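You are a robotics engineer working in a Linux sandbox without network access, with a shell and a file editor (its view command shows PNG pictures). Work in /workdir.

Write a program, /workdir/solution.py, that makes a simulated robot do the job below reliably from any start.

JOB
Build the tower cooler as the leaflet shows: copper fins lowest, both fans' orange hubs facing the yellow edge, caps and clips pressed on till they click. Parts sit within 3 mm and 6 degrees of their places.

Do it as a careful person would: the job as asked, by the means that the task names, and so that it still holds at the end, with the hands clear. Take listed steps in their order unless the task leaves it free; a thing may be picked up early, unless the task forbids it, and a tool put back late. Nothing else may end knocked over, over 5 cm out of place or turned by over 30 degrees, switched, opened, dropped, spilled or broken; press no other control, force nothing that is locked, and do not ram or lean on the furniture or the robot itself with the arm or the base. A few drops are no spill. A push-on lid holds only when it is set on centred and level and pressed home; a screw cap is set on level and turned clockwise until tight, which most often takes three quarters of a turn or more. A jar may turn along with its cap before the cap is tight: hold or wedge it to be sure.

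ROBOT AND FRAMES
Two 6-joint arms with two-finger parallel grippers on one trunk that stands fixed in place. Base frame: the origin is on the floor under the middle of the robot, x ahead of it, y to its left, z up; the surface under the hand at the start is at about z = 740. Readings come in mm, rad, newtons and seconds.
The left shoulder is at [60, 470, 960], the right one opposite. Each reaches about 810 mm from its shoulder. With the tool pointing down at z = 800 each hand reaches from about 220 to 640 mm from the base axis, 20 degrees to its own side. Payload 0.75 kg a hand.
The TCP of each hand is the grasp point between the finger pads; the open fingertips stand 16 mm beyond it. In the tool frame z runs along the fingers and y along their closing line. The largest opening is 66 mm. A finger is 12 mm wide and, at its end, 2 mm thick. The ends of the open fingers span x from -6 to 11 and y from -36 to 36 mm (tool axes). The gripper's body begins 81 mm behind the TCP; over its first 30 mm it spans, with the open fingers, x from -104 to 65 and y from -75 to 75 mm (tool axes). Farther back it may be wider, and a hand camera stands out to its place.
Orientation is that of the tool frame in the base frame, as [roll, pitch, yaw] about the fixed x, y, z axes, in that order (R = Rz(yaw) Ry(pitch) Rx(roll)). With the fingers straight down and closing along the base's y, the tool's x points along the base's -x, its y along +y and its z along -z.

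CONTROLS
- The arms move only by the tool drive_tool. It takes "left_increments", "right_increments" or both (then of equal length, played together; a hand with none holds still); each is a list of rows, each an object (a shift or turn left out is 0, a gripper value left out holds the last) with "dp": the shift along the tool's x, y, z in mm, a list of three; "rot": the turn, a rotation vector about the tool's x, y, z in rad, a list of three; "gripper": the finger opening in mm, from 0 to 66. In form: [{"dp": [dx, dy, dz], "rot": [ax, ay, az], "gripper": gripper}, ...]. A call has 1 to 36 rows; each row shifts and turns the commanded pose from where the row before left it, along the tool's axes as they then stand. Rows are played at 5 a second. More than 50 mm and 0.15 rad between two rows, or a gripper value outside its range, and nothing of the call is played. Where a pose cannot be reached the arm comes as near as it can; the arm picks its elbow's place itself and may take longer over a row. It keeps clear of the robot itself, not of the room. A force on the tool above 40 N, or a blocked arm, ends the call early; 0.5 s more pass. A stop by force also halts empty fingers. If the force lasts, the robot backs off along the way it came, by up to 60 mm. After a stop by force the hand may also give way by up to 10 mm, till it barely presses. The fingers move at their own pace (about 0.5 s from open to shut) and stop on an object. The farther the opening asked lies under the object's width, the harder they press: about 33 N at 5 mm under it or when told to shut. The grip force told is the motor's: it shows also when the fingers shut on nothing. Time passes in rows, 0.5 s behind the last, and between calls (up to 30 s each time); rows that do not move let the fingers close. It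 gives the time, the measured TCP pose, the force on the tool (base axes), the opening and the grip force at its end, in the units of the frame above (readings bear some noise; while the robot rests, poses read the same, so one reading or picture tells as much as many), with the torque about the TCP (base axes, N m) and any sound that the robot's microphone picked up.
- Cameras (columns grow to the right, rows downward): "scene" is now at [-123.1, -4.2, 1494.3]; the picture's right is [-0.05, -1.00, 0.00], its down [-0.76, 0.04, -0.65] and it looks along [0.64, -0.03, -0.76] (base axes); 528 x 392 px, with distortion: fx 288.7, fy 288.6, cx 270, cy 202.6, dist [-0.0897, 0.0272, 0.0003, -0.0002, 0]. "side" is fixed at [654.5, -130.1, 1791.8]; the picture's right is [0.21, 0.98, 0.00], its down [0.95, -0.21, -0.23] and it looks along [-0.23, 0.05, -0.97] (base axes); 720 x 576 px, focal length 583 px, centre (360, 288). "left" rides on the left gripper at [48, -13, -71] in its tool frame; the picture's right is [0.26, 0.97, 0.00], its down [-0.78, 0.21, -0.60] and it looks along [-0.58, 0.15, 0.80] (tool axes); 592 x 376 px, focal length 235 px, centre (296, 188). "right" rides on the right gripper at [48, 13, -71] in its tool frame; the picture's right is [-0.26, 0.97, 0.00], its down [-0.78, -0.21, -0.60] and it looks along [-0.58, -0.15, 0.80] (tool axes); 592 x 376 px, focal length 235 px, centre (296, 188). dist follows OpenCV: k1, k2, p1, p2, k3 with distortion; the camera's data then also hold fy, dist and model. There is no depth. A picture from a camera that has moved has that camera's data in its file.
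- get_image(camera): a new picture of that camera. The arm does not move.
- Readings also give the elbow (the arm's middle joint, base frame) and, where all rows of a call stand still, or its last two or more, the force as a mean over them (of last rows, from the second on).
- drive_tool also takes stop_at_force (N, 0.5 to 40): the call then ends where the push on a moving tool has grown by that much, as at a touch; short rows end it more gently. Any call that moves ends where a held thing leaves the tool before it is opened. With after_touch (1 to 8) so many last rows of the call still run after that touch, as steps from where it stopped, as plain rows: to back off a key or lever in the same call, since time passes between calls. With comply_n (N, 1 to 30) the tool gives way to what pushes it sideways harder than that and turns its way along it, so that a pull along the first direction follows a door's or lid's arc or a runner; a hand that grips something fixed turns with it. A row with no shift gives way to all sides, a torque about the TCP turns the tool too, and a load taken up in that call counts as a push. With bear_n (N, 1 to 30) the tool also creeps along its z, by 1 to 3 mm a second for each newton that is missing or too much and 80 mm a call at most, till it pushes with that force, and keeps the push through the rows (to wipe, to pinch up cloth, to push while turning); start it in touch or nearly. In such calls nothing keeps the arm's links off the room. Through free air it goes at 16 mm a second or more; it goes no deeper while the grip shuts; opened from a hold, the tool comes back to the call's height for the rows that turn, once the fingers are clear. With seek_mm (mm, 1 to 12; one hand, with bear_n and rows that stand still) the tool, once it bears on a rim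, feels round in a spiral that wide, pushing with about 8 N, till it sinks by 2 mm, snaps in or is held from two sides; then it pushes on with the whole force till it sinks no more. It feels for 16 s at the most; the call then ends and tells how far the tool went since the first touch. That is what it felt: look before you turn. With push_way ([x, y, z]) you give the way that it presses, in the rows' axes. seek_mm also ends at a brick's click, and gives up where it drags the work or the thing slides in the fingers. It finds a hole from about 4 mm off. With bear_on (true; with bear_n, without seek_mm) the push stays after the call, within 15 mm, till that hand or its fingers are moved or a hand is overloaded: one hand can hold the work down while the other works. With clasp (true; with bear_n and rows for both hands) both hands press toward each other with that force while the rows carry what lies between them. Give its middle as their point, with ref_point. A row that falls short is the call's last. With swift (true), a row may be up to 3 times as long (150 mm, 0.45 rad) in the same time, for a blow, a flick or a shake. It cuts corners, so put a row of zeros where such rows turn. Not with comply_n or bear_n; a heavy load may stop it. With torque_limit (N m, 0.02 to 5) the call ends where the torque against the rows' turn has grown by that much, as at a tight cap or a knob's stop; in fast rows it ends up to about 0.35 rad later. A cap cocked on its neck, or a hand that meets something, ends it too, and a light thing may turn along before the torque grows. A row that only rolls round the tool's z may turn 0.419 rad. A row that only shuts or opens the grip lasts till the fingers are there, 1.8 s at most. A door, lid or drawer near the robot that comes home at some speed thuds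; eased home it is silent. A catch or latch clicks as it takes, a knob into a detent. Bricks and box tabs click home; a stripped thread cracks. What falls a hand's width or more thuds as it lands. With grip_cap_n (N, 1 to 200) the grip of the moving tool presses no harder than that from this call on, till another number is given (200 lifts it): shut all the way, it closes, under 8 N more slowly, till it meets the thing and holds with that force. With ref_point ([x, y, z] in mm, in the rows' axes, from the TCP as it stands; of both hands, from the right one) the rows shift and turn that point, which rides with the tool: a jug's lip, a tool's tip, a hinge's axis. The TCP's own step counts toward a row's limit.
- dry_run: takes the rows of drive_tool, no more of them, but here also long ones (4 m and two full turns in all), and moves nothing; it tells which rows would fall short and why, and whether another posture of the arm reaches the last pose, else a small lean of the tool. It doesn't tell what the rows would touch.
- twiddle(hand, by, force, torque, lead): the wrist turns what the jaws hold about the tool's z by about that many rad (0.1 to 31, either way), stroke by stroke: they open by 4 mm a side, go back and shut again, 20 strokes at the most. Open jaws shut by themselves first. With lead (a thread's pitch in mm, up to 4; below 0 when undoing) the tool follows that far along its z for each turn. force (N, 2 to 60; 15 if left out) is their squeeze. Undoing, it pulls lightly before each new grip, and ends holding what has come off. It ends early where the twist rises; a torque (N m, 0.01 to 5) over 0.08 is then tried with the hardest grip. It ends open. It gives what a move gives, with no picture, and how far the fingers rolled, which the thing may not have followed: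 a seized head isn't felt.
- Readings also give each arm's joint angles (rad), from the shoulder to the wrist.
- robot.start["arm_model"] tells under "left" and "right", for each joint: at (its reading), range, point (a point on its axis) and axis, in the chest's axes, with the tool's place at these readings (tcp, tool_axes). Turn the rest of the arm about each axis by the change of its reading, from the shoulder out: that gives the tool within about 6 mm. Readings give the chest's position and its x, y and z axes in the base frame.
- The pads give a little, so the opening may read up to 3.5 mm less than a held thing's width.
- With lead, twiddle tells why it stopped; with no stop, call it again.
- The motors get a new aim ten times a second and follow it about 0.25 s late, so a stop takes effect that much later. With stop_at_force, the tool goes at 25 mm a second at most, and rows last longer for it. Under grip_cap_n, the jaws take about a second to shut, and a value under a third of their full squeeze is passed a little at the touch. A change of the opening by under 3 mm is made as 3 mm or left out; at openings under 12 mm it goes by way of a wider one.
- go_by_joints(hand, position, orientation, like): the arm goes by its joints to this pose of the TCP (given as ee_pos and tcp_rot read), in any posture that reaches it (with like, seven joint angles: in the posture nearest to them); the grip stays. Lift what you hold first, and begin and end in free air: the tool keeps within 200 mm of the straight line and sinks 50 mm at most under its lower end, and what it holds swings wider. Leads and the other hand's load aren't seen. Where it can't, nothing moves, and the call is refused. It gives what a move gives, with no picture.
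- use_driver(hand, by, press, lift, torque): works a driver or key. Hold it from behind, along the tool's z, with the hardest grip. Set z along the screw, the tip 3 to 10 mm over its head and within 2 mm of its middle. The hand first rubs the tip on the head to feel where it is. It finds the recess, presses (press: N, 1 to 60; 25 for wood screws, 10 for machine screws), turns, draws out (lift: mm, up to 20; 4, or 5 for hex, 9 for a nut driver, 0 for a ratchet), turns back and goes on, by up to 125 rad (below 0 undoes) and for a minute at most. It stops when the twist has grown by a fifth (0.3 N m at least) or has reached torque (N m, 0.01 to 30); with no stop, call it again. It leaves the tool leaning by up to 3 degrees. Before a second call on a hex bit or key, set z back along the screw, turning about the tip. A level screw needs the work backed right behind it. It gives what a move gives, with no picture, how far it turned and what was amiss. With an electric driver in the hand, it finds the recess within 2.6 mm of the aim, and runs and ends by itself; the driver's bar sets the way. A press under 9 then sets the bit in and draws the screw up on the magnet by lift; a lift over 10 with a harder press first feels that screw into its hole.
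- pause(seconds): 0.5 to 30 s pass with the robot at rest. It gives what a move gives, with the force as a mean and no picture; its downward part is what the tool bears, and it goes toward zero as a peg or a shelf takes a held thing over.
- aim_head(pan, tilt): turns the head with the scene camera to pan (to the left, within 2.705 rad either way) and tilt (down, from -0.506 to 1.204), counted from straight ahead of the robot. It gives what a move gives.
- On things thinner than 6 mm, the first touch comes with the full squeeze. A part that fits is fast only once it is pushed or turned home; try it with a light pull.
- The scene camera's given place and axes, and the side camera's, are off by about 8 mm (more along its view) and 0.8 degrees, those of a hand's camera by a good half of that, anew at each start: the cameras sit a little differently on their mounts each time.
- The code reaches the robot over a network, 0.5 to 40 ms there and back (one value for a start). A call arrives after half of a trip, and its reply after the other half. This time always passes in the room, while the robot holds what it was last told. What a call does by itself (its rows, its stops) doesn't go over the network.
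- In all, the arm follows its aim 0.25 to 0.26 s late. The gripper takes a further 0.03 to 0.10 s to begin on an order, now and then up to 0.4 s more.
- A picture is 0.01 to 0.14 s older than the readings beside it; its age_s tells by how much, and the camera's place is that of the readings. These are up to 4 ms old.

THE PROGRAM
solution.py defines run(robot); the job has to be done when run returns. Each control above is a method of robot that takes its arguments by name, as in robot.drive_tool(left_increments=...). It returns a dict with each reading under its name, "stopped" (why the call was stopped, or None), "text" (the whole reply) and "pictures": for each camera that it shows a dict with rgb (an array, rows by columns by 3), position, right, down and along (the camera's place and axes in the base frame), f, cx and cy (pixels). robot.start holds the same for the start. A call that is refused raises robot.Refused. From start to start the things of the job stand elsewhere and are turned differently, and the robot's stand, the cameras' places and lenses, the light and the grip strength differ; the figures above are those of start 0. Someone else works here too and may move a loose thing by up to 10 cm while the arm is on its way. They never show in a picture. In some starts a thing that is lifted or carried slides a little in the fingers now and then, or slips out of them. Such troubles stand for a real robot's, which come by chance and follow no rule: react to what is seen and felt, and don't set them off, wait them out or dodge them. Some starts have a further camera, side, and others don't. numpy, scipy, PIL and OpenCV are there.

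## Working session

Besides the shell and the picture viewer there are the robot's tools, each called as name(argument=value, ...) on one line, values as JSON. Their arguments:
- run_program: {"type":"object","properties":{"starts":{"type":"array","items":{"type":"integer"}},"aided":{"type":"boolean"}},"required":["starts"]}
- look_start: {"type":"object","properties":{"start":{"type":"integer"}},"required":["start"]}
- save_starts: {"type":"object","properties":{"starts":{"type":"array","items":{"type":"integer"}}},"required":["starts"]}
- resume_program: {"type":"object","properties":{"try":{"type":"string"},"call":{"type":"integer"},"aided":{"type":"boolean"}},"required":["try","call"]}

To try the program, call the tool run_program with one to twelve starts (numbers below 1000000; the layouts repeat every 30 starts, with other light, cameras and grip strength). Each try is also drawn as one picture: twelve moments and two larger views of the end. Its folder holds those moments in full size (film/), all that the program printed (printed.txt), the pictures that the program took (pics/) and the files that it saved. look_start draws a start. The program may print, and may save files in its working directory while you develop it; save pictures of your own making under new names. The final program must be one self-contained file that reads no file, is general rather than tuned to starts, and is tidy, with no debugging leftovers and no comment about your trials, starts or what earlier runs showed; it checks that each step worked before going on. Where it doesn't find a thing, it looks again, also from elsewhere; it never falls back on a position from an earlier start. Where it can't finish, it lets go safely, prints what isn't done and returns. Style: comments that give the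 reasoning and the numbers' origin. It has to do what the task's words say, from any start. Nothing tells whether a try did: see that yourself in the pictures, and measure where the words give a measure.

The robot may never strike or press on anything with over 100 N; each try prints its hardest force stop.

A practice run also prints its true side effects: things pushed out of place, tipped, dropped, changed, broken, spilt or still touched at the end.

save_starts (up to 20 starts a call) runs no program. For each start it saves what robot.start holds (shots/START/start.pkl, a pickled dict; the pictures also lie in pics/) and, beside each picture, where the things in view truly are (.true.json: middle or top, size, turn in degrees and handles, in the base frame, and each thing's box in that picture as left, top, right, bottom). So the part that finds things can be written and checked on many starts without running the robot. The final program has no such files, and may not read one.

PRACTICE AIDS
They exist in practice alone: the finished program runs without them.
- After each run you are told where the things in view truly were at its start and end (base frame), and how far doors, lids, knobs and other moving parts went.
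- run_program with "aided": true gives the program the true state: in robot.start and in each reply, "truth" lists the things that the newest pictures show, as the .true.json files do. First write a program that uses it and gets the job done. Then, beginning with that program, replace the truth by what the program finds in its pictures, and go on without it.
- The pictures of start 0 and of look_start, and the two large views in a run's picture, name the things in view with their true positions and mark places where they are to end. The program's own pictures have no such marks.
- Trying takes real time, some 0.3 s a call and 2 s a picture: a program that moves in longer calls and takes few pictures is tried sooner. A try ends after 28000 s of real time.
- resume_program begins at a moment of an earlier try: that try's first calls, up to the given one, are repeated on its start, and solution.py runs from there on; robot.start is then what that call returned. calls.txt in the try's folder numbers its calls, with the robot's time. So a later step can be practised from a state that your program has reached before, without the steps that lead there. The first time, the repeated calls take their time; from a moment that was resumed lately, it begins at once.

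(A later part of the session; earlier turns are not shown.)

```bash
cd /workdir && cat src/d_picture.py src/f_sight.py
```

```text
# ======================================================================================
# Pictures: a shape's pose is found by laying its edges on the picture's edges.
# ======================================================================================
class Fit:
    """A pose, how well the picture pins it down (information matrix, in its own axes), the
    share of its visible edges that were found, and how much edge was visible."""

    def __init__(self, pose, info, share, seen):
        self.pose, self.info, self.share, self.seen = pose, info, share, seen


class Picture:
    """A hand camera's picture.  Poses go in and out in the frame in which `camera` is given."""

    def __init__(self, data, camera):
        self.rgb = np.asarray(data["rgb"])
        self.focal = float(data["f"])
        self.centre = np.array([data["cx"], data["cy"]], float) - 0.5
        self.size = np.array(self.rgb.shape[1::-1])
        self.camera = camera
        self.image = cv2.GaussianBlur(self.rgb.astype(np.float32), (0, 0), 0.6)
        self.blind = np.zeros(self.rgb.shape[:2], np.uint8)
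        self.slopes = [cv2.Sobel(self.image, -1, *d) / 8 for d in ((1, 0), (0, 1))]
        # Most of a picture is plain, so the median slope measures the grain.
        self.faint = max(4.0, 3.5 * float(np.median(norm(self.slopes[0][::3, ::3], axis=2))))
        self.edge_maps = None
        self.arm = self.q = None    # who took it, and at which joint readings

    @property
    def eye(self):
        return self.camera[:3, 3]

    def project(self, points):
        X = (np.asarray(points, float) - self.eye) @ self.camera[:3, :3]
        return X[..., :2] / np.maximum(X[..., 2:], 1.0) * self.focal + self.centre

    def on_plane(self, pixels, z):
        """Where the rays through these pixels meet the level z."""
        p = (np.asarray(pixels, float) - self.centre) / self.focal
        rays = np.concatenate([p, np.ones_like(p[..., :1])], -1) @ self.camera[:3, :3].T
        return self.eye + rays * (z - self.eye[2]) / np.minimum(rays[..., 2:], -1e-3)

    def at(self, layer, pixels):
        p = np.clip(np.rint(pixels), 0, self.size - 1).astype(int)
        return layer[p[..., 1], p[..., 0]]

    def shows(self, pixels):
        return ((pixels > 2) & (pixels < self.size - 3)).all(-1) & (self.at(self.blind, pixels) == 0)

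    def outline(self, shape, pose, grow=0):
        """A mask of where a shape appears."""
        mask = np.zeros_like(self.blind)
        for _, _, corners in shape.solids:
            X = carry(pose, corners)
            X = X[(X - self.eye) @ self.camera[:3, 2] > 2]
            if len(X) > 2:
                hull = cv2.convexHull(np.rint(np.clip(self.project(X), -2e4, 2e4)).astype(np.int32))
                cv2.fillConvexPoly(mask, hull, 1)
        return cv2.dilate(mask, np.ones((2 * grow + 1,) * 2, np.uint8))

    def edges_of(self, shape, pose, screens=(), whole=False):
        """The shape's edge points that face the camera and aren't behind a screen (shape, pose);
        unless whole, only those in the clear part of the picture."""
        e = shape.seen_from(carry(inv(pose), self.eye))
        if not whole:
            e = e[self.shows(self.project(carry(pose, e[:, :3])))]
        for other, other_pose in screens:
            back = inv(other_pose)
            e = e[~other.hides(carry(back, self.eye), carry(back @ pose, e[:, :3]), 0.6)]
        return e

    def linearise(self, e, pose):
        """Pixels, normals, and the pixels' motion along the normals per motion of the pose."""
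        T = inv(self.camera) @ pose
        X = carry(T, e[:, :3])
        X[:, 2] = np.maximum(X[:, 2], 1.0)
        pixels = self.project(carry(pose, e[:, :3]))
        along = unit(self.project(carry(pose, e[:, :3] + 0.1 * e[:, 3:6])) - pixels)
        normals = np.c_[along[:, 1], -along[:, 0]]
        g = self.focal / X[:, 2:] * np.c_[normals, -(normals * X[:, :2]).sum(1) / X[:, 2]] @ T[:3, :3]
        return pixels, normals, np.c_[g, np.cross(e[:, :3], g)]

    def edges_near(self, pixels, normals, reach):
        """Offsets and merits of the three strongest colour steps along each normal."""
        s = np.arange(-reach - 1, reach + 1.01, 0.5)
        line = pixels[:, None] + normals[:, None] * s[:, None]
        beside = np.c_[-normals[:, 1], normals[:, 0]][:, None]
        profile = sum(cv2.remap(self.image, (line + a * beside).astype(np.float32), None, cv2.INTER_LINEAR,
                                borderMode=cv2.BORDER_REPLICATE) for a in (-1.2, 0, 1.2)) / 3
        slope = norm(profile[:, 2:] - profile[:, :-2], axis=2)
        a, b, c = slope[:, :-2], slope[:, 1:-1], slope[:, 2:]
        peaks = np.where((b > a) & (b >= c), b, 0)
        places = s[2:-2] + np.clip(0.25 * (a - c) / np.minimum(a - 2 * b + c, -1e-6), -0.25, 0.25)
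        best = np.argsort(-peaks, 1)[:, :3]
        peaks = np.take_along_axis(peaks, best, 1)
        merit = peaks ** 3 / (peaks ** 3 + self.faint ** 3) * np.sqrt(peaks / (peaks[:, :1] + 1e-6))
        return np.take_along_axis(places, best, 1), merit

    def fit(self, shape, pose, spread, reaches=(4, 2.5, 1.5), screens=(), expected=None):
        """Refine a pose.  `spread` is how far it may lie from `expected` (six deviations or an
        information matrix).  Each edge point is drawn to the steps near it, ever more choosily."""
        prior = np.diag(np.asarray(spread, float) ** -2) if np.ndim(spread) == 1 else spread
        expected = pose if expected is None else expected
        for reach in reaches:
            e = self.edges_of(shape, pose, screens)
            if len(e) < 8:
                return Fit(pose, np.zeros((6, 6)), 0.0, 0.0)
            pixels, normals, J = self.linearise(e, pose)
            places, merit = self.edges_near(pixels, normals, reach)
            x, x0 = np.zeros(6), offset(expected, pose)
            for width in np.geomspace(0.6 * reach, 0.3 * reach, 6):
                pull = merit * np.exp(-0.5 * ((places - (J @ x)[:, None]) / width) ** 2)
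                total = pull.sum(1)
                # Neighbouring points err alike, so each counts as if it were off by twice the width.
                weight = e[:, 13] * total / (total + 0.2) / (2 * width) ** 2
                info = J.T @ (J * weight[:, None])
                x = np.linalg.solve(info + prior, J.T @ (weight * (pull * places).sum(1) / (total + 1e-9)) - prior @ x0)
            pose = pose @ step(x)
        found = (merit * np.exp(-0.5 * ((places - (J @ x)[:, None]) / 0.8) ** 2)).max(1)
        return Fit(pose, info, float(found @ e[:, 13] / e[:, 13].sum()), float(e[:, 13].sum()))

    def maps(self):
        """For eight directions: how clearly an edge with that normal passes near each pixel."""
        if self.edge_maps is None:
            gx, gy = self.slopes
            xx, xy, yy = (gx * gx).sum(2), (gx * gy).sum(2), (gy * gy).sum(2)
            self.edge_maps = []
            for a in np.arange(8) * np.pi / 8:
                energy = np.cos(a) ** 2 * xx + np.sin(2 * a) * xy + np.sin(a) ** 2 * yy
                clear = energy / (energy + (1.3 * self.faint) ** 2) * (energy / (xx + yy + 1e-3)) ** 3
                clear = cv2.dilate(clear.astype(np.float32), np.ones((2, 2), np.uint8), anchor=(0, 0))
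                self.edge_maps.append(cv2.GaussianBlur(clear, (0, 0), 0.9))
            self.edge_maps = np.array(self.edge_maps)
        return self.edge_maps

    def search(self, shape, poses, reach, screens=(), keep=3):
        """Slide each of the poses level, up to `reach` either way; the best few, best first."""
        maps, found = self.maps(), []
        for pose in poses:
            e = self.edges_of(shape, pose, screens, whole=True)
            if len(e) < 8:
                continue
            e = e[::len(e) // 140 + 1]
            _, normals, _ = self.linearise(e, pose)
            way = np.rint(np.arctan2(normals[:, 1], normals[:, 0]) * 8 / np.pi).astype(int) % 8
            pitch = 1.6 * norm(pose[:3, 3] - self.eye) / self.focal
            ticks = np.arange(-int(reach / pitch), int(reach / pitch) + 1) * pitch
            slides = np.stack(np.meshgrid(ticks, ticks, [0.0]), -1).reshape(-1, 3)
            pixels = self.project(carry(pose, e[:, :3]) + slides[:, None])
            p = np.clip(np.rint(pixels - 0.5), 0, self.size - 1).astype(int)
            # A point out of sight neither proves nor disproves the pose.
            scores = np.where(self.shows(pixels), maps[way, p[..., 1], p[..., 0]], 0.25) @ e[:, 13] / e[:, 13].sum()
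            for _ in range(2):
                i = scores.argmax()
                found.append((scores[i], shift(*slides[i]) @ pose))
                scores[norm(slides - slides[i], axis=1) < 2.5 * pitch] = -1
        found.sort(key=lambda item: -item[0])
        return [pose for _, pose in found[:keep]]

    def find(self, shape, poses, reach, spread, screens=(), keep=3):
        """Search, refine the best few, and take the one that shows most edge."""
        fits = [self.fit(shape, pose, spread, screens=screens) for pose in self.search(shape, poses, reach, screens, keep)]
        return max(fits, key=lambda f: f.share * f.seen ** 0.3, default=Fit(poses[0], np.zeros((6, 6)), 0.0, 0.0))


def camera_mount(data, opening, nominal):
    """The camera's true pose in the tool frame, from where the dark fingers appear.  The mount
    is off by about 4.5 mm and 0.45 degrees, which is much for a grasp."""
    picture, fingers = Picture(data, nominal), finger_shape(opening)

    def outline_at(pose):
        eye = carry(inv(pose), picture.eye)
        e = picture.edges_of(fingers, pose)
        sides = [((eye - e[:, :3]) * e[:, k:k + 3]).sum(1) > 0 for k in (6, 9)]
        return e[sides[0] != sides[1]]

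    pose = np.eye(4)
    bright = cv2.GaussianBlur(np.log(picture.image.sum(2) + 30), (0, 0), 1.5)
    for reach, pitch in ((15, 1.5), (3, 0.6)):
        e = outline_at(pose)
        _, normals, J = picture.linearise(e, pose)
        outward = 2 * pitch * normals * np.sign((J[:, :3] * (e[:, 6:9] + e[:, 9:12])).sum(1))[:, None]
        ticks = np.arange(-reach, reach + 0.01, pitch)
        slides = np.stack(np.meshgrid(ticks, ticks, ticks), -1).reshape(-1, 3)
        pixels = picture.project(carry(pose, e[:, :3]) + slides[:, None])
        contrast = np.clip(picture.at(bright, pixels + outward) - picture.at(bright, pixels - outward), -0.5, 0.7)
        pose = shift(*slides[contrast.mean(1).argmax()]) @ pose
    rim = Shape()
    rim.edges = outline_at(pose)
    fit = picture.fit(rim, pose, (5, 5, 5, 0.006, 0.006, 0.006), expected=np.eye(4))
    return inv(fit.pose) @ nominal, fit.share


# ======================================================================================
# Sighting parts anywhere in a picture: colours propose, edges decide.
# ======================================================================================
MAT = np.array([83.0, 142.0, 148.0])    # the mat's usual colour serves as the white balance


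@functools.lru_cache(1)
def colours(picture):
    """Masks by name.  Hue is in degrees, saturation runs to 1 and value to 255."""
    def split(rgb):
        h, s, v = cv2.split(cv2.cvtColor(rgb, cv2.COLOR_RGB2HSV))
        return h, s, v, (h > 165) & (h < 200) & (s > 0.3) & (v > 50) & (picture.blind == 0)

    rgb = picture.image
    mat = split(rgb)[3]
    if mat.sum() > 1500:
        rgb = (rgb * MAT / np.median(rgb[mat], axis=0)).astype(np.float32)
    h, s, v, mat = split(rgb)
    warmth = (rgb[..., 0] - rgb[..., 2]) / (v + 1)
    copper = (h >= 11) & (h < 34) & (s > 0.38) & (v > 45)
    dark = (v < 55) | ((v < 110) & (s < 0.3))
    return {"mat": mat, "copper": copper, "dark": dark, "frame": dark | copper,
            "red": ((h > 340) | (h < 11)) & (s > 0.35) & (v > 45),
            "yellow": (h > 38) & (h < 75) & (s > 0.42) & (v > 110),
            "blue": (h > 208) & (h < 245) & (s > 0.42) & (v > 55),
            "pale": (v > 125) & (s < 0.25) & (warmth < 0.1)}


def lattice(xs, ys, zs):
    return np.stack(np.meshgrid(xs, ys, zs), -1).reshape(-1, 3).astype(float)


def ring(x, y, z):
    points = lattice(np.linspace(-x, x, 6), np.linspace(-y, y, 5), z)
    return points[(np.abs(points[:, 0]) == x) | (np.abs(points[:, 1]) == y)]


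def plate_paint(colour):
    return [(colour, True, lattice((-34, -25, -8, 8, 25, 34), (-16, -5, 5, 16), PLATE)), (colour, False, ring(47, 29, 4))]


# For each kind: (colour, whether it must be there or must not, points in the part's frame).
PAINT = {
    "copper": plate_paint("copper"), "aluminium": plate_paint("pale"), "cover": plate_paint("blue"),
    "cradle": [("pale", True, lattice((-38, -10, 10, 38), (-45, -18, 18, 45), 17)), ("pale", False, ring(53, 60, 11))],
    "core": [("copper", True, lattice((-32, 0, 32), (-13, 13), BLOCK_TOP)),
             ("yellow", True, lattice(np.linspace(-54, 54, 7), -51.5, 16)),
             ("dark", True, lattice((-57, 57), (-38, 34, 47), 16))],
    "fan": [("frame", True, np.vstack([lattice((-35, -18, 0, 18, 35), (-8, 8), 78), lattice((-35, 35), (-8, 8), (4, 14, 66))])),
            ("frame", False, np.vstack([ring(46, 18, 82), ring(46, 18, 0)]))],
    "clip": [("red", True, np.vstack([lattice(0, np.linspace(-47, 47, 7), 20), lattice(0, 0, (4, 8, 12))])),
             ("red", False, np.vstack([lattice(0, (-45, -25, 0, 25, 45), 33), lattice(0, (-30, -18, 18, 30), 6)]))]}
# How each kind is found lying: packs lie on pegs in a tray, a clip on its side, where the
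# socket props it up by 6 degrees.  Each is (pose, turn after which it looks the same).
RESTS = {"copper": (shift(z=TABLE + 15), np.pi), "aluminium": (shift(z=TABLE + 15), np.pi),
         "cover": (shift(z=TABLE), np.pi), "cradle": (shift(z=TABLE), np.pi), "core": (shift(z=TABLE), 2 * np.pi),
         "fan": (shift(z=TABLE), np.pi), "clip": (shift(z=TABLE + 10) @ turn(y=96 * DEG), 2 * np.pi)}
# The least share of edges and agreement of colours at which a sighting is believed.
PROOF = {"core": (0.66, 0.7), "cradle": (0.73, 0.72), "copper": (0.76, 0.8), "aluminium": (0.75, 0.82),
         "cover": (0.75, 0.8), "fan": (0.65, 0.7), "clip": (0.64, 0.82)}
BENCH = lattice(np.arange(170, 800, 4), np.arange(-640, 520, 4), 0)


def painted(picture, patches, pose, slides=np.zeros((1, 3))):
    """For each slide of the pose, how well each patch agrees; what is out of sight counts half."""
    scores = []
    for colour, wanted, points in patches:
        pixels = picture.project(carry(pose, points) + slides[:, None])
        scores.append(np.where(picture.shows(pixels), picture.at(colours(picture)[colour], pixels) == wanted, 0.5).mean(1))
    return np.array(scores)


def proposals(picture, kind, rest, period, least):
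    """Poses on the bench at which the colours look like this kind, best first."""
    patches, found = PAINT[kind], []
    colour, _, points = patches[0]
    pixels = picture.project(BENCH + (0, 0, carry(rest, points)[0, 2]))
    seeds = BENCH[picture.shows(pixels) & picture.at(cv2.dilate(colours(picture)[colour].astype(np.uint8), np.ones((3, 3))) > 0, pixels)]
    for yaw in np.arange(0, period - 0.01, 10 * DEG):
        pose = turn(z=yaw) @ rest
        middle = shift(*-carry(pose, points).mean(0)[:2]) @ pose
        slides = seeds[painted(picture, [(colour, True, points[::3])], middle, seeds)[0] > 0.65]
        scores = painted(picture, patches, middle, slides)
        good = (scores[0] > 0.7) & (scores.min(0) > 0.45) & (scores.mean(0) > least)
        found += [(score, slide, middle) for score, slide in zip(scores.mean(0)[good], slides[good])]
    found.sort(key=lambda item: -item[0])
    kept = []
    for score, slide, middle in found:
        if len(kept) < 7 and all(norm(slide - other) > 24 for other, _ in kept):
            kept.append((slide, shift(*slide) @ middle))
    return [pose for _, pose in kept]


def turned(pose, angle, about=(0, 0, 0)):
    """The pose turned about the vertical through one of its points."""
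    pivot = carry(pose, about)
    return shift(*pivot) @ turn(z=angle) @ shift(*-pivot) @ pose


def parts_in(picture, kinds=PROOF, tumbled=False):
    """(kind, fit) for every part of these kinds that the picture shows well.  What has tumbled
    may lie higher or lower than usual, or lean on something."""
    found = []
    for kind in kinds:
        shape, (least_share, least_paint) = SHAPES[kind], PROOF[kind]
        spread = (8, 15, 8, 0.15, 0.15, 0.15) if kind == "clip" else (15, 15, 8, 0.03, 0.03, 0.15)
        tilts = [np.eye(4)]
        if tumbled:
            spread, least_paint = (15, 15, 15, 0.25, 0.25, 0.25), least_paint - 0.08
            tilts += [turn(x=0.3), turn(x=-0.3), turn(y=0.25), turn(y=-0.25)]
        for pose in proposals(picture, kind, *RESTS[kind], least_paint - 0.04):
            fit = picture.find(shape, [turned(pose, a * DEG) @ tilt for a in (-8, 0, 8) for tilt in tilts], 7, spread, keep=1 + len(tilts))
            if tumbled:
                fit = picture.fit(shape, fit.pose, spread)
            in_view = fit.seen / picture.edges_of(shape, fit.pose, whole=True)[:, 13].sum()
            if fit.share > least_share and in_view > 0.55 and painted(picture, PAINT[kind], fit.pose).mean() > least_paint:
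                found.append((kind, fit))
    found.sort(key=lambda item: -item[1].share)
    return [(kind, fit) for i, (kind, fit) in enumerate(found)
            if not any(kind == k and norm(f.pose[:3, 3] - fit.pose[:3, 3]) < 22 for k, f in found[:i])]


def caps_in(picture):
    """Fits for the pale blobs of a cap's size.  Each pins down only the line of sight."""
    pale = colours(picture)["pale"].astype(np.uint8)
    count, labels, stats, middles = cv2.connectedComponentsWithStats(pale)
    thickness = cv2.distanceTransform(pale, cv2.DIST_L2, 5)
    found = []
    for i in np.flatnonzero(stats[1:, cv2.CC_STAT_AREA] > 10) + 1:
        x, y, w, h, area = stats[i]
        place = picture.on_plane(middles[i], TABLE + 12)
        sight = place - picture.eye
        scale = sight @ picture.camera[:3, 2] / picture.focal                 # mm per pixel
        size = area * scale ** 2 * (unit(sight) @ picture.camera[:3, 2])      # a cap shows 113 to 180 square mm
        radius = thickness[y:y + h, x:x + w][labels[y:y + h, x:x + w] == i].max() * scale
        if (65 < size < 300 and radius > 3.8 and area > 0.5 * w * h and picture.shows(np.array([[x, y], [x + w, y + h]])).all()
                and (place[:2] > BENCH[0, :2]).all() and (place[:2] < BENCH[-1, :2]).all()):
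            info = np.zeros((6, 6))
            info[:3, :3] = (np.eye(3) - np.outer(unit(sight), unit(sight))) / (1.0 + scale) ** 2
            found.append(("cap", Fit(shift(*place - 10 * UP), info, 0.8, 1.0)))
    return found


def tilt_of(pose):
    """Degrees: 0 for what is upright, 90 for what lies on its side, 180 for what is upside down."""
    return 90 * round(lean(pose) / (90 * DEG))


def cap_at(place, tilt, yaw=0.0):
    """The pose of a cap with its middle at this place."""
    return shift(*place) @ turn(z=yaw) @ turn(y=tilt * DEG) @ shift(z=-6)


def cap_merit(picture, fit):
    """From above, a cap on its side is nearly a square.  But its highlights run along its
    axis, and its open end is dark."""
    pose, eye = fit.pose, carry(inv(fit.pose), picture.eye) - (0, 0, 6)
    facing = unit(eye)[2]
    grey = picture.image.sum(2)
    side = carry(pose, 6 * unit(eye * (1, 1, 0)) + lattice((-2, 0, 2), (-2, 0, 2), (3, 5, 7, 9)))
    axis = unit(picture.project(side[0] + pose[:3, 2]) - picture.project(side[0]))
    slopes = np.stack([picture.at(slope, picture.project(side)).sum(1) for slope in picture.slopes], 1)
    stripes = 1 - 2 * ((slopes @ axis) ** 2).sum() / ((slopes ** 2).sum() + 1) if abs(facing) < 0.7 else 0.0
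    end = 12.3 * (facing > 0)
    centre = picture.at(grey, picture.project(carry(pose, lattice((-1, 1), (-1, 1), end)))).mean()
    rim = picture.at(grey, picture.project(carry(pose, np.c_[circle(0, 0, 4.4), np.full(20, end)]))).mean()
    hole = np.clip((0.85 - centre / (rim + 1)) / 0.15, -1, 1) if abs(facing) > 0.4 else 0.0
    return fit.share + 0.12 * min(stripes, 0.3) - 0.1 * np.sign(facing) * hole


def cap_near(picture, expected, reach):
    """The fit of a cap near the expected one, however it lies."""
    shape, place, fits = SHAPES["cap"], carry(expected, (0, 0, 6)), []
    yaw = heading(expected, 1) - np.pi / 2
    for tilt, turns in ((0, 1), (180, 1), (90, 12)):
        spread = (8, 8, 8, 0.3 if tilt == 90 else 0.01, 0.01, 0.01)
        for pose in picture.search(shape, [cap_at(place, tilt, yaw + k * np.pi / 6) for k in range(turns)], reach, keep=1 + turns):
            fits.append(picture.fit(shape, pose, spread, (2.5, 1.5, 1.2)))
    fit = max(fits, key=lambda fit: cap_merit(picture, fit) + 0.06 * (fit.pose[:3, 2] @ expected[:3, 2] > 0.8))
    # So small a thing tells its distance badly, but it rests as expected, on the mat, or on a plate 8 mm thick.
    pixel, tilt, yaw = picture.project(carry(fit.pose, (0, 0, 6))), tilt_of(fit.pose), heading(fit.pose, 1) - np.pi / 2
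    spread = (0.3, 5, 5, 0.1, 0.01, 0.01) if tilt == 90 else (5, 5, 0.3, 0.01, 0.01, 0.01)
    fits = [picture.fit(shape, cap_at(picture.on_plane(pixel, z), tilt, yaw), spread, (1.5, 1.2)) for z in (place[2], TABLE + 6, TABLE + 14)]
    print("   heights", [round(fit.share, 2) for fit in fits], round(place[2] - TABLE - 6))
    return max(fits, key=lambda fit: fit.share + 0.04 * (fit is fits[0]))


def hub_vote(picture, pose):
    """Positive if this fan's orange hub is on its -y face, negative if on the other; 0 if the
    picture cannot tell."""
    eye = carry(inv(pose), picture.eye) - (0, 0, 40)
    side = np.sign(eye[1])
    facing = (abs(eye[1]) - 12.5) / norm(eye)
    pixels = picture.project(carry(pose, lattice((-5, 0, 5), 12 * side, (35, 40, 45))))
    if facing < 0.15 or not picture.shows(pixels).all():
        return 0.0
    orange = picture.at(colours(picture)["copper"], pixels).mean()
    return -side * facing * (2 * orange - 0.5)
```

```bash
cd /workdir && cat src/g_world.py src/h_bench.py
```

```text
# ======================================================================================
# The bench: where the parts lie.  The same sightings teach the arms' errors, because a part
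# that lies still has to appear in one place, level, from every posture of both arms.
# ======================================================================================
COUNTS = {"core": 1, "cradle": 1, "cover": 1, "copper": 2, "aluminium": 4, "fan": 2, "clip": 2, "cap": 4}
ERROR_SPREAD = np.array([0.012, 0.012, 0.012, 0.035, 0.03, 0.07, 6, 3, 4, 1, 1, 1, 0.005, 0.005, 0.005])
READING_SPREAD = np.array([0.4, 0.4, 0.4, 0.004, 0.004, 0.004])     # what these errors leave unexplained
HALF_TURN = turn(z=np.pi)


class Sighting:
    def __init__(self, picture, kind, fit):
        self.arm, self.q, self.kind, self.share = picture.arm, picture.q, kind, fit.share
        self.seen = inv(picture.camera) @ fit.pose
        self.hub = hub_vote(picture, fit.pose) if kind == "fan" else 0.0
        # Blur makes a part look a little larger or smaller, so its distance is less sure than the fit says.
        along = np.r_[carry(inv(fit.pose), picture.eye), 0, 0, 0] * 0.012
        self.variance = inv(fit.info + np.diag([1e-4] * 3 + [1.0] * 3)) + np.outer(along, along)

    @property
    def pose(self):
        return self.arm.pose_at(self.q) @ self.arm.mount @ self.seen

    def turn_like(self, pose):
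        """All but the core look the same after half a turn, and a cap after any."""
        if self.kind == "cap":
            self.seen = self.seen @ turn(z=heading(pose) - heading(self.pose))
        elif self.kind != "core" and self.pose[:3, 0] @ pose[:3, 0] < 0:
            flip = np.array([-1, -1, 1, -1, -1, 1])
            self.seen, self.hub, self.variance = self.seen @ HALF_TURN, -self.hub, self.variance * np.outer(flip, flip)

    def linearise(self, pose):
        """The miss against this pose, and its change with each of the arm's errors."""
        frames = [shift(*self.arm.errors[6:9]) @ T for T in self.arm.chain(self.q + self.arm.errors[:6])]
        here = frames[-1] @ step(self.arm.errors[9:]) @ self.arm.mount @ self.seen
        axes = np.array([T[:3, k] for T, k in zip(frames, JOINT_AXES)] + list(frames[-1][:3, :3].T))
        pivots = np.array([T[:3, 3] for T in frames[:6] + frames[-1:] * 3])
        turns = np.c_[np.cross(axes, here[:3, 3] - pivots), axes]
        shifts = np.c_[np.vstack([np.eye(3), axes[6:]]), np.zeros((6, 3))]
        twists = np.vstack([turns[:6], shifts, turns[6:]])
        return offset(pose, here), (twists.reshape(-1, 3) @ pose[:3, :3]).reshape(-1, 6).T


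class Stay:
    """A part's time in one place, with the sightings of it there."""

    def __init__(self, kind, pose, sightings=()):
        self.kind, self.pose, self.sightings = kind, pose, list(sightings)
        self.height = TABLE + 3 if kind == "cap" else RESTS[kind][0][2, 3]
        self.flat = kind not in ("cap", "clip")     # whether it is known to lie level at that height
        self.failed = []                            # the hand's poses, in its frame, that did not take it

    @property
    def evidence(self):
        return sum(s.share - 0.55 for s in self.sightings)

    @property
    def hub(self):
        return sum(s.hub for s in self.sightings)

    @property
    def doubtful(self):
        """It takes two or three sightings to be sure of a part, and a sight of a fan's face."""
        return self.evidence < 0.6 or (self.kind == "fan" and abs(self.hub) < 0.3)

    def settle(self):
        """Round the pose off to the way that the part must be lying."""
        if self.hub < 0:
            self.pose = self.pose @ HALF_TURN
        above = self.pose[2, 3] - TABLE
        if self.kind == "cap" and above < 12.5:       # on the mat, or on something 8 mm thick
            self.pose = level(self.pose, TABLE + 8 * (above > 3.8))
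        elif self.kind not in ("cap", "clip") and not self.flat and lean(self.pose) < 3 * DEG:
            self.height = min((TABLE, self.height), key=lambda z: abs(z - self.pose[2, 3]))
            self.flat = abs(self.height - self.pose[2, 3]) < 4

    def rest_error(self):
        """How far the pose is from lying as its kind lies, in deviations, and the derivative."""
        up, usual = self.pose[2, :3], UP if self.kind == "cap" else RESTS[self.kind][0][2, :3]
        tilt = 0.003 if self.flat or self.kind == "cap" else 0.07 if self.kind == "clip" else 0.3
        spread = np.array([1.0 if self.flat else 10.0, tilt, tilt, tilt])
        J = np.zeros((4, 6))
        J[0, :3], J[1:, 3:] = up, np.cross(np.eye(3), up)
        return np.r_[self.pose[2, 3] - self.height, up - usual] / spread, J / spread[:, None]


def adjust(arms, stays, rounds=4):
    """Least squares over the stays' poses and the errors of both arms or none; outliers fade out."""
    size = 15 * len(arms) + 6 * len(stays)
    for _ in range(rounds):
        H, g = np.zeros((size, size)), np.zeros(size)
        for k, arm in enumerate(arms):
            own = np.arange(15 * k, 15 * k + 15)
            H[own, own] += ERROR_SPREAD ** -2
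            g[own] += arm.errors / ERROR_SPREAD ** 2
        for k, stay in enumerate(stays):
            own = 15 * len(arms) + np.arange(6 * k, 6 * k + 6)
            miss, J = stay.rest_error()
            H[np.ix_(own, own)] += J.T @ J + 1e-6 * np.eye(6)
            g[own] += J.T @ miss
            for s in stay.sightings:
                s.turn_like(stay.pose)
                miss, J = s.linearise(stay.pose)
                W = inv(s.variance + J[:, 9:] * READING_SPREAD ** 2 @ J[:, 9:].T)
                W /= 1 + miss @ W @ miss / 10
                J, both = (np.c_[J, -np.eye(6)], np.r_[15 * arms.index(s.arm) + np.arange(15), own]) if arms else (-np.eye(6), own)
                H[np.ix_(both, both)] += J.T @ W @ J
                g[both] += J.T @ W @ miss
        change = -np.linalg.solve(H, g)
        for k, arm in enumerate(arms):
            arm.errors = arm.errors + change[15 * k:15 * k + 15]
        for stay, d in zip(stays, change[15 * len(arms):].reshape(-1, 6)):
            stay.pose = stay.pose @ step(d)


def grouped(sightings, gate):
    """Sightings of one kind that agree within gate(kind) become one stay."""
    stays = []
    for s in sorted(sightings, key=lambda s: -s.share):
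        pose = s.pose
        if s.kind != "clip":        # along the line of sight to the height at which it should be
            eye, height = (s.arm.pose_at(s.q) @ s.arm.mount)[:3, 3], Stay(s.kind, pose).height
            pose = shift(*eye + (pose[:3, 3] - eye) * (height - eye[2]) / (pose[2, 3] - eye[2])) @ turn(z=heading(pose))
        period = 2 * np.pi if s.kind in ("core", "clip") else np.pi
        near = [(norm(stay.pose[:2, 3] - pose[:2, 3]), k) for k, stay in enumerate(stays) if stay.kind == s.kind
                and (s.kind == "cap" or abs(wrap(heading(stay.pose, 1) - heading(pose, 1), period)) < 0.35)]
        if near and min(near)[0] < gate(s.kind):
            stays[min(near)[1]].sightings.append(s)
        else:
            stays.append(Stay(s.kind, pose, [s]))
    return stays


def reconciled(arms, sightings):
    """Before the arms are known, only the parts that exist once can be matched between pictures."""
    sure = [s for s in sightings if s.kind not in ("fan", "cap", "clip")]
    adjust(arms, grouped(sure, lambda kind: 90 if COUNTS[kind] == 1 else 0), 6)
    adjust(arms, grouped(sure, lambda kind: 25))
    stays = grouped(sightings, lambda kind: 11 if kind == "cap" else 15)
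    adjust(arms, stays)
    return stays
# Views that cover the bench: (x, y, the way the camera looks).  The second set looks from other
# sides, for what the first one missed.
VIEWS = [{"right": [(300, -110, 0.2), (420, -110, 0.2), (540, -110, 0.2), (670, -110, 0.2), (670, -380, 0.2), (540, -380, 0.2),
                    (420, -380, 0.2), (300, -380, 0.2), (400, -270, 1.7), (450, -80, 1.7), (520, -380, -1.2)],
          "left": [(300, 170, -0.2), (420, 170, -0.2), (540, 170, -0.2), (620, 60, -0.2), (400, 20, -1.8), (430, 250, 1.0)]},
         {"right": [(x, y, yaw) for y, yaw in ((-480, -1.0), (-330, 1.2), (-180, -0.6), (-30, 1.2)) for x in (290, 430, 570, 690)],
          "left": [(x, y, yaw) for y, yaw in ((300, -1.2), (120, 0.6)) for x in (300, 450, 600)]}]
CELL = BENCH[1, 0] - BENCH[0, 0]
GRID = len(set(BENCH[:, 1])), len(set(BENCH[:, 0]))
NOWHERE = np.zeros(GRID, bool)


def cells(points):
    """Row and column of the bench's grid under each point."""
    index = np.clip(np.rint((points[..., 1::-1] - BENCH[0, 1::-1]) / CELL), 0, np.subtract(GRID, 1)).astype(int)
    return index[..., 0], index[..., 1]


def corners_of(kind, pose):
    return carry(pose, np.vstack([corners for _, _, corners in SHAPES[kind].solids]))


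def footprint(kind, pose, margin=0.0):
    """The grid cells under a part."""
    mask = np.zeros(GRID, np.uint8)
    cv2.fillConvexPoly(mask, cv2.convexHull(np.array(cells(corners_of(kind, pose))[::-1], np.int32).T.copy()), 1)
    return cv2.dilate(mask, cv2.getStructuringElement(cv2.MORPH_ELLIPSE, (2 * round(margin / CELL) + 1,) * 2)) > 0


def middle(part):
    corners = corners_of(part.kind, part.pose)
    return (corners.min(0) + corners.max(0)) / 2


def believed(stays):
    """The best attested stays of each kind.  Larger parts go first, and what would stand
    inside one of them is some detail of it."""
    chosen = []
    for kind, count in COUNTS.items():
        taken = np.zeros(GRID, bool)
        for part in chosen:
            if part.kind != "cover" or kind == "fan":
                taken |= footprint(part.kind, part.pose, 20 if kind == "fan" and part.kind in ("copper", "aluminium") else 0)
        candidates = [s for s in stays if s.kind == kind and (kind == "clip" or not taken[cells(middle(s))])]
        chosen += sorted(candidates, key=lambda s: -s.evidence)[:count]
    return chosen


class Bench:
    """The parts that are still loose, the tower, and where the mat is bare."""

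    def __init__(self, robot):
        self.arms = [Arm(robot, "left"), Arm(robot, "right")]
        self.loose = []
        self.lost = []                  # parts that are not where they were
        self.core = None
        self.sited = False              # whether the core stands where it is to be built on
        self.built = []                 # (kind, pose on the core) of what has been put on
        self.tower = SHAPES["core"]
        self.mat = np.zeros(GRID, bool)

    def other(self, arm):
        return self.arms[arm is self.arms[0]]

    def shape_of(self, part):
        return self.tower if part is self.core else SHAPES[part.kind]

    def standing(self, but=None):
        return [part for part in self.loose + [self.core] if part not in (None, but)]

    def add_to_tower(self, kind, seat):
        """The more play a part has on the tower, the less its edges say about where the rods are."""
        self.built.append((kind, seat))
        self.tower = Shape().add(self.tower).add(SHAPES[kind], seat, {"cap": 1.0, "cover": 0.5, "cradle": 0.5}.get(kind, 0.1))

    def take_away(self, part):
        """What lay with bare mat all round it leaves bare mat."""
        self.loose.remove(part)
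        under = footprint(part.kind, part.pose, 12 if part.kind == "fan" else 8)
        around = footprint(part.kind, part.pose, 20) & ~under
        for other in self.standing():
            around &= ~footprint(other.kind, other.pose, 8)
        if around.any() and self.mat[around].mean() > 0.85:
            self.mat |= under

    def lose(self, part):
        """Note that a part has to be looked for; returns the trouble to be raised."""
        if part in self.loose:
            self.take_away(part)
        self.lost.append(part)
        return Trouble("the %s is not where it was" % part.kind)

    def note_mat(self, picture):
        pixels = picture.project(BENCH + TABLE * UP)
        bare = cv2.erode(colours(picture)["mat"].astype(np.uint8), np.ones((2, 2), np.uint8))
        self.mat |= (picture.shows(pixels) & (picture.at(bare, pixels) > 0)).reshape(GRID)

    def look(self, arm):
        picture = arm.look()
        self.note_mat(picture)
        return picture

    def view(self, arm, target, distance, yaw=None):
        """A picture of a place, or None if the arm cannot get one."""
        pose = arm.viewpoint(np.asarray(target, float), distance, yaw)
        if pose is not None and arm.load is None:
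            self.other(arm).park()
            arm.travel(pose, grip=0)
            return arm.look()

    def nearest_arm(self, place):
        return min(self.arms, key=lambda arm: (arm.load is not None, norm(place - arm.shoulder)))

    def closer_views(self, part, k):
        """Two views from either side of a part; the larger k, the more from the side."""
        place = middle(part)
        return [(self.nearest_arm(place), place + side * 50 * part.pose[:3, 1], 260, side * (0.4 + 0.5 * k)) for side in (-1, 1)]

    def wide_views(self, views):
        return [(arm, (x, y, TABLE), 370, yaw) for arm in self.arms[::-1] for x, y, yaw in views[arm.side]]

    # ---- finding everything
    def survey(self):
        """Look over the whole bench, and again closely at whatever stays doubtful."""
        pictures, sightings = [], []

        def take(views):
            for picture in filter(None, (self.view(*view) for view in views)):
                pictures.append(picture)
                sightings.extend(Sighting(picture, kind, fit) for kind, fit in parts_in(picture) + caps_in(picture))
            return believed(reconciled(self.arms, sightings))

        for views in VIEWS:
            parts = take(self.wide_views(views))
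            for k in range(3):
                closer = [view for part in parts if part.doubtful for view in self.closer_views(part, k)]
                parts = take(closer) if closer else parts
            if len(parts) == sum(COUNTS.values()) and not any(part.doubtful for part in parts):
                break
        for picture in pictures:
            picture.camera = picture.arm.pose_at(picture.q) @ picture.arm.mount
            self.note_mat(picture)
        for part in parts:
            print("   survey", part.kind, part.pose[:3, 3], round(lean(part.pose) / DEG), round(part.evidence, 2), round(part.hub, 2))
            part.settle()
            if part.kind == "cap" and any(p.kind == "cover" and footprint(p.kind, p.pose)[cells(middle(part))] for p in parts):
                part.pose = level(part.pose, TABLE + PLATE)
        # What has not been seen is searched for one by one, beginning in the middle of the bench.
        self.lost = [Stay(kind, shift(450, -100, TABLE)) for kind in COUNTS for _ in range(COUNTS[kind] - sum(p.kind == kind for p in parts))]
        self.core = next(part for part in parts + self.lost if part.kind == "core")
        self.loose = [part for part in parts if part is not self.core]

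    # ---- finding one part again
    def strays(self, picture, part):
        """Sightings of this part's kind that no known part accounts for."""
        kind, others = part.kind, self.standing(part)

        def unknown(fit):
            place = corners_of(kind, fit.pose).mean(0)
            return not any(norm(corners_of(kind, p.pose).mean(0) - place) < 14 if p.kind == kind else
                           self.shape_of(p).depth(carry(inv(p.pose), place[None]))[0] > 0 for p in others)

        if kind == "cap":       # a sighting does not tell its height, so the known caps are blanked out
            for pose in [p.pose for p in others if p.kind == kind] + [self.core.pose @ seat for k, seat in self.built if k == kind]:
                picture.blind |= picture.outline(SHAPES[kind], pose, 2)
            fits = [fit for _, fit in caps_in(picture)]
        else:
            fits = ([fit for _, fit in parts_in(picture, [kind]) if unknown(fit)]
                    or [fit for _, fit in parts_in(picture, [kind], True) if unknown(fit)])
        return [Sighting(picture, kind, fit) for fit in fits]

    def examine(self, part, sighting):
        """Whether further views bear out this sighting of a lost part; if so it gets its new pose."""
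        stay = Stay(part.kind, sighting.pose, [sighting])
        stay.flat = False
        for k in range(3):
            for picture in filter(None, (self.view(*view) for view in self.closer_views(stay, k))):
                misses = [(norm(picture.project(s.pose[:3, 3]) - picture.project(stay.pose[:3, 3])), s) for s in self.strays(picture, part)]
                stay.sightings += [s for miss, s in sorted(misses, key=lambda item: item[0])[:1] if miss < 25]
                adjust([], [stay])
            print("   examine", part.kind, stay.pose[:3, 3], round(lean(stay.pose) / DEG), len(stay.sightings), round(stay.evidence, 2))
            if len(stay.sightings) <= k + 1:
                return False
            if not stay.doubtful:
                break
        stay.settle()
        part.pose, part.height, part.flat, part.failed = stay.pose, stay.height, stay.flat, []
        return True

    def find_again(self, part, everywhere=True):
        """Look for a lost part, first around its last place; whether it was found."""
        last, tried = part.pose[:3, 3] * (1, 1, 0) + TABLE * UP, []
        views = [(self.nearest_arm(last), last, 340, yaw) for yaw in (None, 1.0, -1.0)]
        views += [view for more in VIEWS if everywhere for view in self.wide_views(more)]
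        for picture in filter(None, (self.view(*view) for view in views)):
            self.note_mat(picture)
            if part is self.core and self.built:        # its colours are covered up by now
                if self.measure(picture, part, 110, range(-40, 41, 10), least=0.6):
                    return True
                continue
            for sighting in self.strays(picture, part):
                if sum(norm(sighting.pose[:2, 3] - place) < 20 for place in tried) < 2:
                    tried.append(sighting.pose[:2, 3])
                    if self.examine(part, sighting):
                        self.loose += [part] * (part is not self.core)
                        return True
        return False

    # ---- finding one part exactly
    def measure(self, picture, part, reach, turns=(0,), screens=(), least=0.5):
        """Update a part's pose from a picture, if at least this share of its edges is found."""
        screens = list(screens) + [(self.shape_of(p), p.pose) for p in self.standing(part) if norm(p.pose[:3, 3] - part.pose[:3, 3]) < 160]
        if part.kind == "cap":
            fit = cap_near(picture, part.pose, reach)
        else:
            start, spread = ((level(part.pose, part.height), (10, 10, 1.5, 0.004, 0.004, 0.1)) if part.flat else
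                             (part.pose, (4, 6, 6, 0.06, 0.04, 0.08)))
            fit = picture.find(self.shape_of(part), [turned(start, a * DEG) for a in turns], reach, spread, screens)
        print("   measure", part.kind, round(fit.share, 2), round(fit.seen), offset(part.pose, fit.pose) * (1, 1, 1, 57, 57, 57),
              "" if part.kind == "cap" else painted(picture, PAINT[part.kind], fit.pose)[:, 0])
        if fit.share > least:
            part.pose = fit.pose
        return fit.share > least
```

```bash
cd /workdir && cat src/i_plan.py
```

```text
# ======================================================================================
# Planning: which hand takes a part, and how.  An upright tool is best.  Swinging the tips
# outward (pitch) gains up to 150 mm of reach; a grip askew turns the part as the fingers shut.
# ======================================================================================
WIDEST = 66.0
TIP_HALF_WIDTH = 5.0
GENTLE = (0, 8, 15, 22, -10, -20)                       # degrees of pitch for putting a part on
ANY_PITCH = GENTLE + (29, 35, 40, 45, 50, 55, -30, -40)
STEEP = (45, 40, -40)                                   # the most that keeps the hand's body off the mat
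Way = collections.namedtuple("Way", "cost part arm grip goal blockers")


class Hold:
    """A place to pinch a part: a frame with the fingertips at its origin, the closing line along
    y and the hand along z.  Only a `true` hold is good enough for putting the part on."""

    def __init__(self, frame, width, cost=0.0, skews=(0,), true=False, spare=14.0, beyond=0.0, circular=False):
        self.frame, self.width, self.cost, self.skews, self.true = frame, width, cost, skews, true
        self.spare = spare          # how much wider the fingers open
        self.beyond = beyond        # how far pitched tips pass the place
        self.circular = circular    # whether every skew is as good as none


OVER_BAR = Hold(shift(z=17.5) @ turn(z=90 * DEG), 10, true=True)      # a clip from above


def holds(part):
    askew, lying = (0, 12, -12, 24, -24, 34, -34), turn(y=-90 * DEG)
    if part.kind == "core":     # low down, or a pull would tip it: the copper block, a tab, a pair of rods or one rod
        found = [Hold(shift(x, 0, 21), 39, abs(x) / 3, spare=16) for x in (0, 12, -12, 28, -28)]
        found += [Hold(shift(x, 0, 17.5), 23.6, 20, spare=16) for x in (-53, 53)]
        found += [Hold(shift(0, y, 36) @ turn(z=90 * DEG), 40, 12, spare=10, beyond=5) for y in (-12, 12)]
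        return found + [Hold(shift(x, y, 34) @ turn(z=np.arctan2(y, x) + a * DEG), 6, 25, spare=9, beyond=5)
                        for x, y in PIPES + POSTS for a in (-70, -50, -25, 0, 25, 50, 70)]
    if part.kind == "fan":
        return [Hold(shift(x, 0, 70), 25, abs(x), askew + (46, -46), x == 0, 20) for x in (0, 15, -15, 28, -28)]
    if part.kind == "cap":
        return [{0: Hold(shift(z=4), 12, 0, range(-90, 90, 15), True, circular=True),
                 90: Hold(shift(4.8, 0, 6) @ lying, 12, beyond=1.5),
                 180: Hold(shift(z=8.3) @ turn(y=np.pi), 12, 0, range(0, 360, 20), circular=True)}[tilt_of(part.pose)]]
    if part.kind == "clip":
        if tilt_of(part.pose) == 0:
            return [OVER_BAR]
        across = lying @ turn(z=90 * DEG)       # the bar beside the socket, the bar with the socket, or the socket
        return ([Hold(shift(3, y, 19.35) @ across, 9.3, 5 + abs(abs(y) - 33), askew + (46, -46), True) for y in (-33, 33, -27, 27, -39, 39)]
                + [Hold(shift(3, 0, 12) @ across, 24, 0, askew[:3]), Hold(shift(3, 0, 6) @ lying, 12, 25, askew[:5])])
    floor = POCKET_FLOOR if part.kind == "cradle" else 0.0
    found = [Hold(shift(x, 0, floor + 2), 44.1, abs(x), askew, abs(x) < 20) for x in (0, 12, -12, 27, -27)]
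    if part.kind == "cradle":   # or one of its walls
        found += [Hold(shift(0, y, floor + 3), 3, 45, askew + (46, -46)) for y in (-49.5, 49.5)]
        found += [Hold(shift(x, y, floor + 3) @ turn(z=90 * DEG), 3.6, 55, askew[:3]) for x in (-42.3, 42.3) for y in (-35, 35)]
    return found


class Grip:
    """A hold with a turn of the hand.  `tool` is the hand's pose in the part's frame as the
    fingers shut, and `held` the part's pose in the tool frame afterwards."""

    def __init__(self, hold, flip, pitch=0.0, skew=0.0):
        self.hold, self.pitch, self.skew = hold, pitch, 0.0 if hold.circular else skew
        frame = hold.frame @ shift(hold.beyond * np.sign(pitch) * np.cos(flip), 0, TIP_HALF_WIDTH * abs(np.sin(pitch)))
        self.tool = frame @ pointing_down(flip + skew, pitch) @ shift(*-TIP)
        self.held = inv(frame @ pointing_down(flip, pitch) @ shift(*-TIP))
        self.opening = min(WIDEST, hold.width / np.cos(self.skew) + 2 * TIP_HALF_WIDTH * abs(np.tan(self.skew)) + hold.spare)


def grips(part, pitches, true):
    """(cost, grip), cheapest first."""
    options = [(hold.cost + abs(pitch) * (1 + (pitch < 0) / 4) + 1.5 * abs(skew) * (not hold.circular), hold, flip, pitch, skew)
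               for hold in holds(part) if hold.true or not true
               for skew in hold.skews if hold.circular or not true or abs(skew) <= 12
               for flip in (0, np.pi) for pitch in pitches]
    options.sort(key=lambda option: option[0])
    return ((cost, Grip(hold, flip, pitch * DEG, skew * DEG)) for cost, hold, flip, pitch, skew in options)


def posture_cost(arm, T):
    """A stretched arm or a wrist near its stops leaves little room for corrections."""
    q = arm.joints_for(T)
    return max(0.0, arm.stretch(T) - REACH + 25) / 3 + 2 * abs(q[5]) + 10 * max(0.0, abs(q[5]) - 2.3) + 3 * abs(q[3])


def can_work(arm, T, rise):
    """Whether the hand gets to a pose and straight up from it."""
    return arm.reaches(T, 6) and arm.reaches(shift(z=rise) @ T, 4) and abs(arm.joints_for(T)[5] - arm.joints_for(shift(z=rise) @ T)[5]) < 1


def on_mat(kind, tilt):
    """How a part rests on the mat, upright or with this tilt."""
    if kind == "cap":
        return cap_at((0, 0, TABLE + 6), tilt)
    return shift(z=TABLE + 7.7) @ turn(y=96 * DEG) if kind == "clip" and tilt else shift(z=TABLE)


def ground_points(kind, pose):
    """Points about 12 mm apart under a part that lies square to the axes."""
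    corners = corners_of(kind, pose)
    return lattice(*(np.linspace(a, b, int((b - a) / 12) + 2) for a, b in zip(corners.min(0)[:2], corners.max(0)[:2])), 0)


def lies_on(upper, lower):
    """Whether lifting one part would disturb another.  Between two that only touch, a small
    or a higher one counts as the upper."""
    def rank(part):
        return part.kind in ("cap", "clip"), middle(part)[2]

    if "core" in (upper.kind, lower.kind) or norm(upper.pose[:3, 3] - lower.pose[:3, 3]) > 130 or rank(upper) <= rank(lower):
        return False
    points = carry(upper.pose, SHAPES[upper.kind].edges[:, :3])
    return any(SHAPES[lower.kind].depth(carry(inv(lower.pose), points - rise * UP)).max() > 0 for rise in (4, 10, 20))


class Planner(Bench):
    def in_the_way(self, T, opening, but=None, margin=2.0, under=()):
        """The parts that the hand would touch on coming down to pose T; None if it would touch the
        bench, or if its body would come low over things that are not known."""
        points, body = carry(T, hand_points(opening)), carry(T, HAND_BODY)
        unknown = ~self.mat[cells(body[body[:, 2] < TABLE + 26])]
        if points[:, 2].min() < TABLE - 1.5 or body[:, 2].min() < TABLE + 9 or unknown.sum() > 0.1 * len(unknown):
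            return None
        touched = []
        for part in self.standing(but):
            near = points[(norm(points[:, :2] - part.pose[:2, 3], axis=1) < 95) & (points[:, 2] < CRUISE)]
            near = np.vstack([near + rise * UP for rise in (0, 5, 12)])
            if len(near) and self.shape_of(part).depth(carry(inv(part.pose), near)).max() > (1.0 if part in under else -margin):
                touched.append(part)
        return touched

    def lying_on(self, part):
        return [p for p in self.loose if p is not part and lies_on(p, part)]

    def picks(self, arm, part, pitches=ANY_PITCH, true=False, limit=14):
        """The arm's cheapest ways to take a part: (cost, grip, parts to clear away first)."""
        found, shape = [], self.shape_of(part)
        if norm(part.pose[:2, 3] - arm.shoulder[:2]) > REACH + HAND:
            return found
        under = [p for p in self.loose if p is not part and lies_on(part, p)] + [self.core] * int(part.pose[2, 3] > TABLE + 20)
        for cost, grip in grips(part, pitches, true):
            T = part.pose @ grip.tool
            if not can_work(arm, T, 25) or shape.depth(carry(grip.tool, hand_points(grip.opening))).max() > -1.0:
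                continue
            blockers = self.in_the_way(T, grip.opening, part, under=under)
            if blockers is not None and not set(blockers) & {self.core, *under}:
                failures = sum(norm(offset(tool, grip.tool) * (1, 1, 1, 20, 20, 20)) < 8 for tool in part.failed)
                found.append((cost + posture_cost(arm, T) + 80 * len(blockers) + 25 * failures, grip, blockers))
                if sum(not blockers for _, _, blockers in found) >= limit:
                    break
        return sorted(found, key=lambda pick: pick[0])

    def best_goal(self, arm, held, width, goals, rise, part=None, bound=np.inf):
        """Of the goals (cost, pose), cheapest first, the best for a part held this way: (cost, pose)."""
        best, tool = (bound, None), inv(held)
        for cost, goal in goals:
            T = goal @ tool
            if cost >= best[0]:
                break
            if T[2, 2] < -0.55 and can_work(arm, T, rise) and cost + posture_cost(arm, T) < best[0]:
                if self.in_the_way(T, width + 6, part, 0.3) == []:
                    best = cost + posture_cost(arm, T), goal
        return best

    def plan(self, part, goals, rise, pitches=ANY_PITCH, true=False):
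        """The cheapest way to bring a part to one of the goals, or None."""
        best, way = np.inf, None
        for arm in self.arms:
            for cost, grip, blockers in self.picks(arm, part, pitches, true, 40 if true else 14):
                more, goal = self.best_goal(arm, grip.held, grip.hold.width, goals, rise, part, best - cost)
                if goal is not None:
                    best, way = cost + more, Way(cost + more, part, arm, grip, goal, blockers)
        return way

    # ---- room on the mat
    def room(self, but=(), reserved=NOWHERE):
        """For each cell, the distance to the nearest thing, if the parts in `but` were gone."""
        bare = self.mat.copy()
        for part in but:
            bare |= footprint(part.kind, part.pose, 12 if part.kind in ("fan", "core") else 8)
        for part in self.standing():
            if part not in but:
                bare &= ~footprint(part.kind, part.pose, 12 if part.kind in ("fan", "core") else 0)
        return CELL * cv2.distanceTransform((bare & ~reserved).astype(np.uint8), cv2.DIST_L2, 5)

    def spots(self, part, rest, reserved=NOWHERE):
        """All (cost, pose) at which a part can rest on bare mat; it is better with room around it, and near by."""
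        outline, room, found = ground_points(part.kind, rest), self.room(reserved=reserved), []
        places = lattice(np.arange(270, 620, 10), np.arange(-450, 300, 10), 0)
        for yaw in np.arange(0, 360, 20) * DEG:
            spare, pose = room[cells(places[:, None] + carry(turn(z=yaw), outline))].min(1), turn(z=yaw) @ rest
            costs = 2 * np.maximum(22 - spare, 0) + norm(places[:, :2] - part.pose[:2, 3], axis=1) / 50
            found += [(cost, shift(*place) @ pose) for cost, place in zip(costs[spare >= 8], places[spare >= 8])]
        return found

    def handy_spots(self, part, rest, reserved=NOWHERE, arm=None):
        """The best of those spots that an upright hand (the right one, if none is named) reaches easily."""
        shoulder = (arm or self.arms[1]).shoulder[:2]
        spots = [(cost + max(norm(pose[:2, 3] - shoulder) - 500, 0) / 3, pose) for cost, pose in self.spots(part, rest, reserved)]
        return sorted(spots, key=lambda spot: spot[0])[:900]

    def relay_spots(self, part, finals):
        """The best spots at which one of these (cost, arm, grip) can take a part."""
        spots = self.spots(part, on_mat(part.kind, tilt_of(part.pose)))
        poses = np.array([pose for _, pose in spots]).reshape(-1, 4, 4)
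        first = self.nearest_arm(part.pose[:3, 3])
        base = np.maximum(norm(poses[:, :2, 3] - first.shoulder[:2], axis=1) - 540, 0) / 3 + [cost for cost, _ in spots]
        options, goals = [], {}
        for cost, arm, grip in finals:
            stretch = norm((poses @ grip.tool @ (0, 0, -HAND, 1))[:, :3] - arm.shoulder, axis=1)
            options += [(cost + base[k] + max(stretch[k] - REACH + 40, 0) / 2, k, arm, grip) for k in np.flatnonzero(stretch < REACH - 15)]
        for cost, k, arm, grip in sorted(options, key=lambda option: option[0])[:3000]:
            T = poses[k] @ grip.tool
            if len(goals) < 300 and k not in goals and arm.reaches(T, 20) and self.in_the_way(T, grip.opening, part, 5) == []:
                goals[k] = cost + posture_cost(arm, T), poses[k]
        return sorted(goals.values(), key=lambda goal: goal[0])
```

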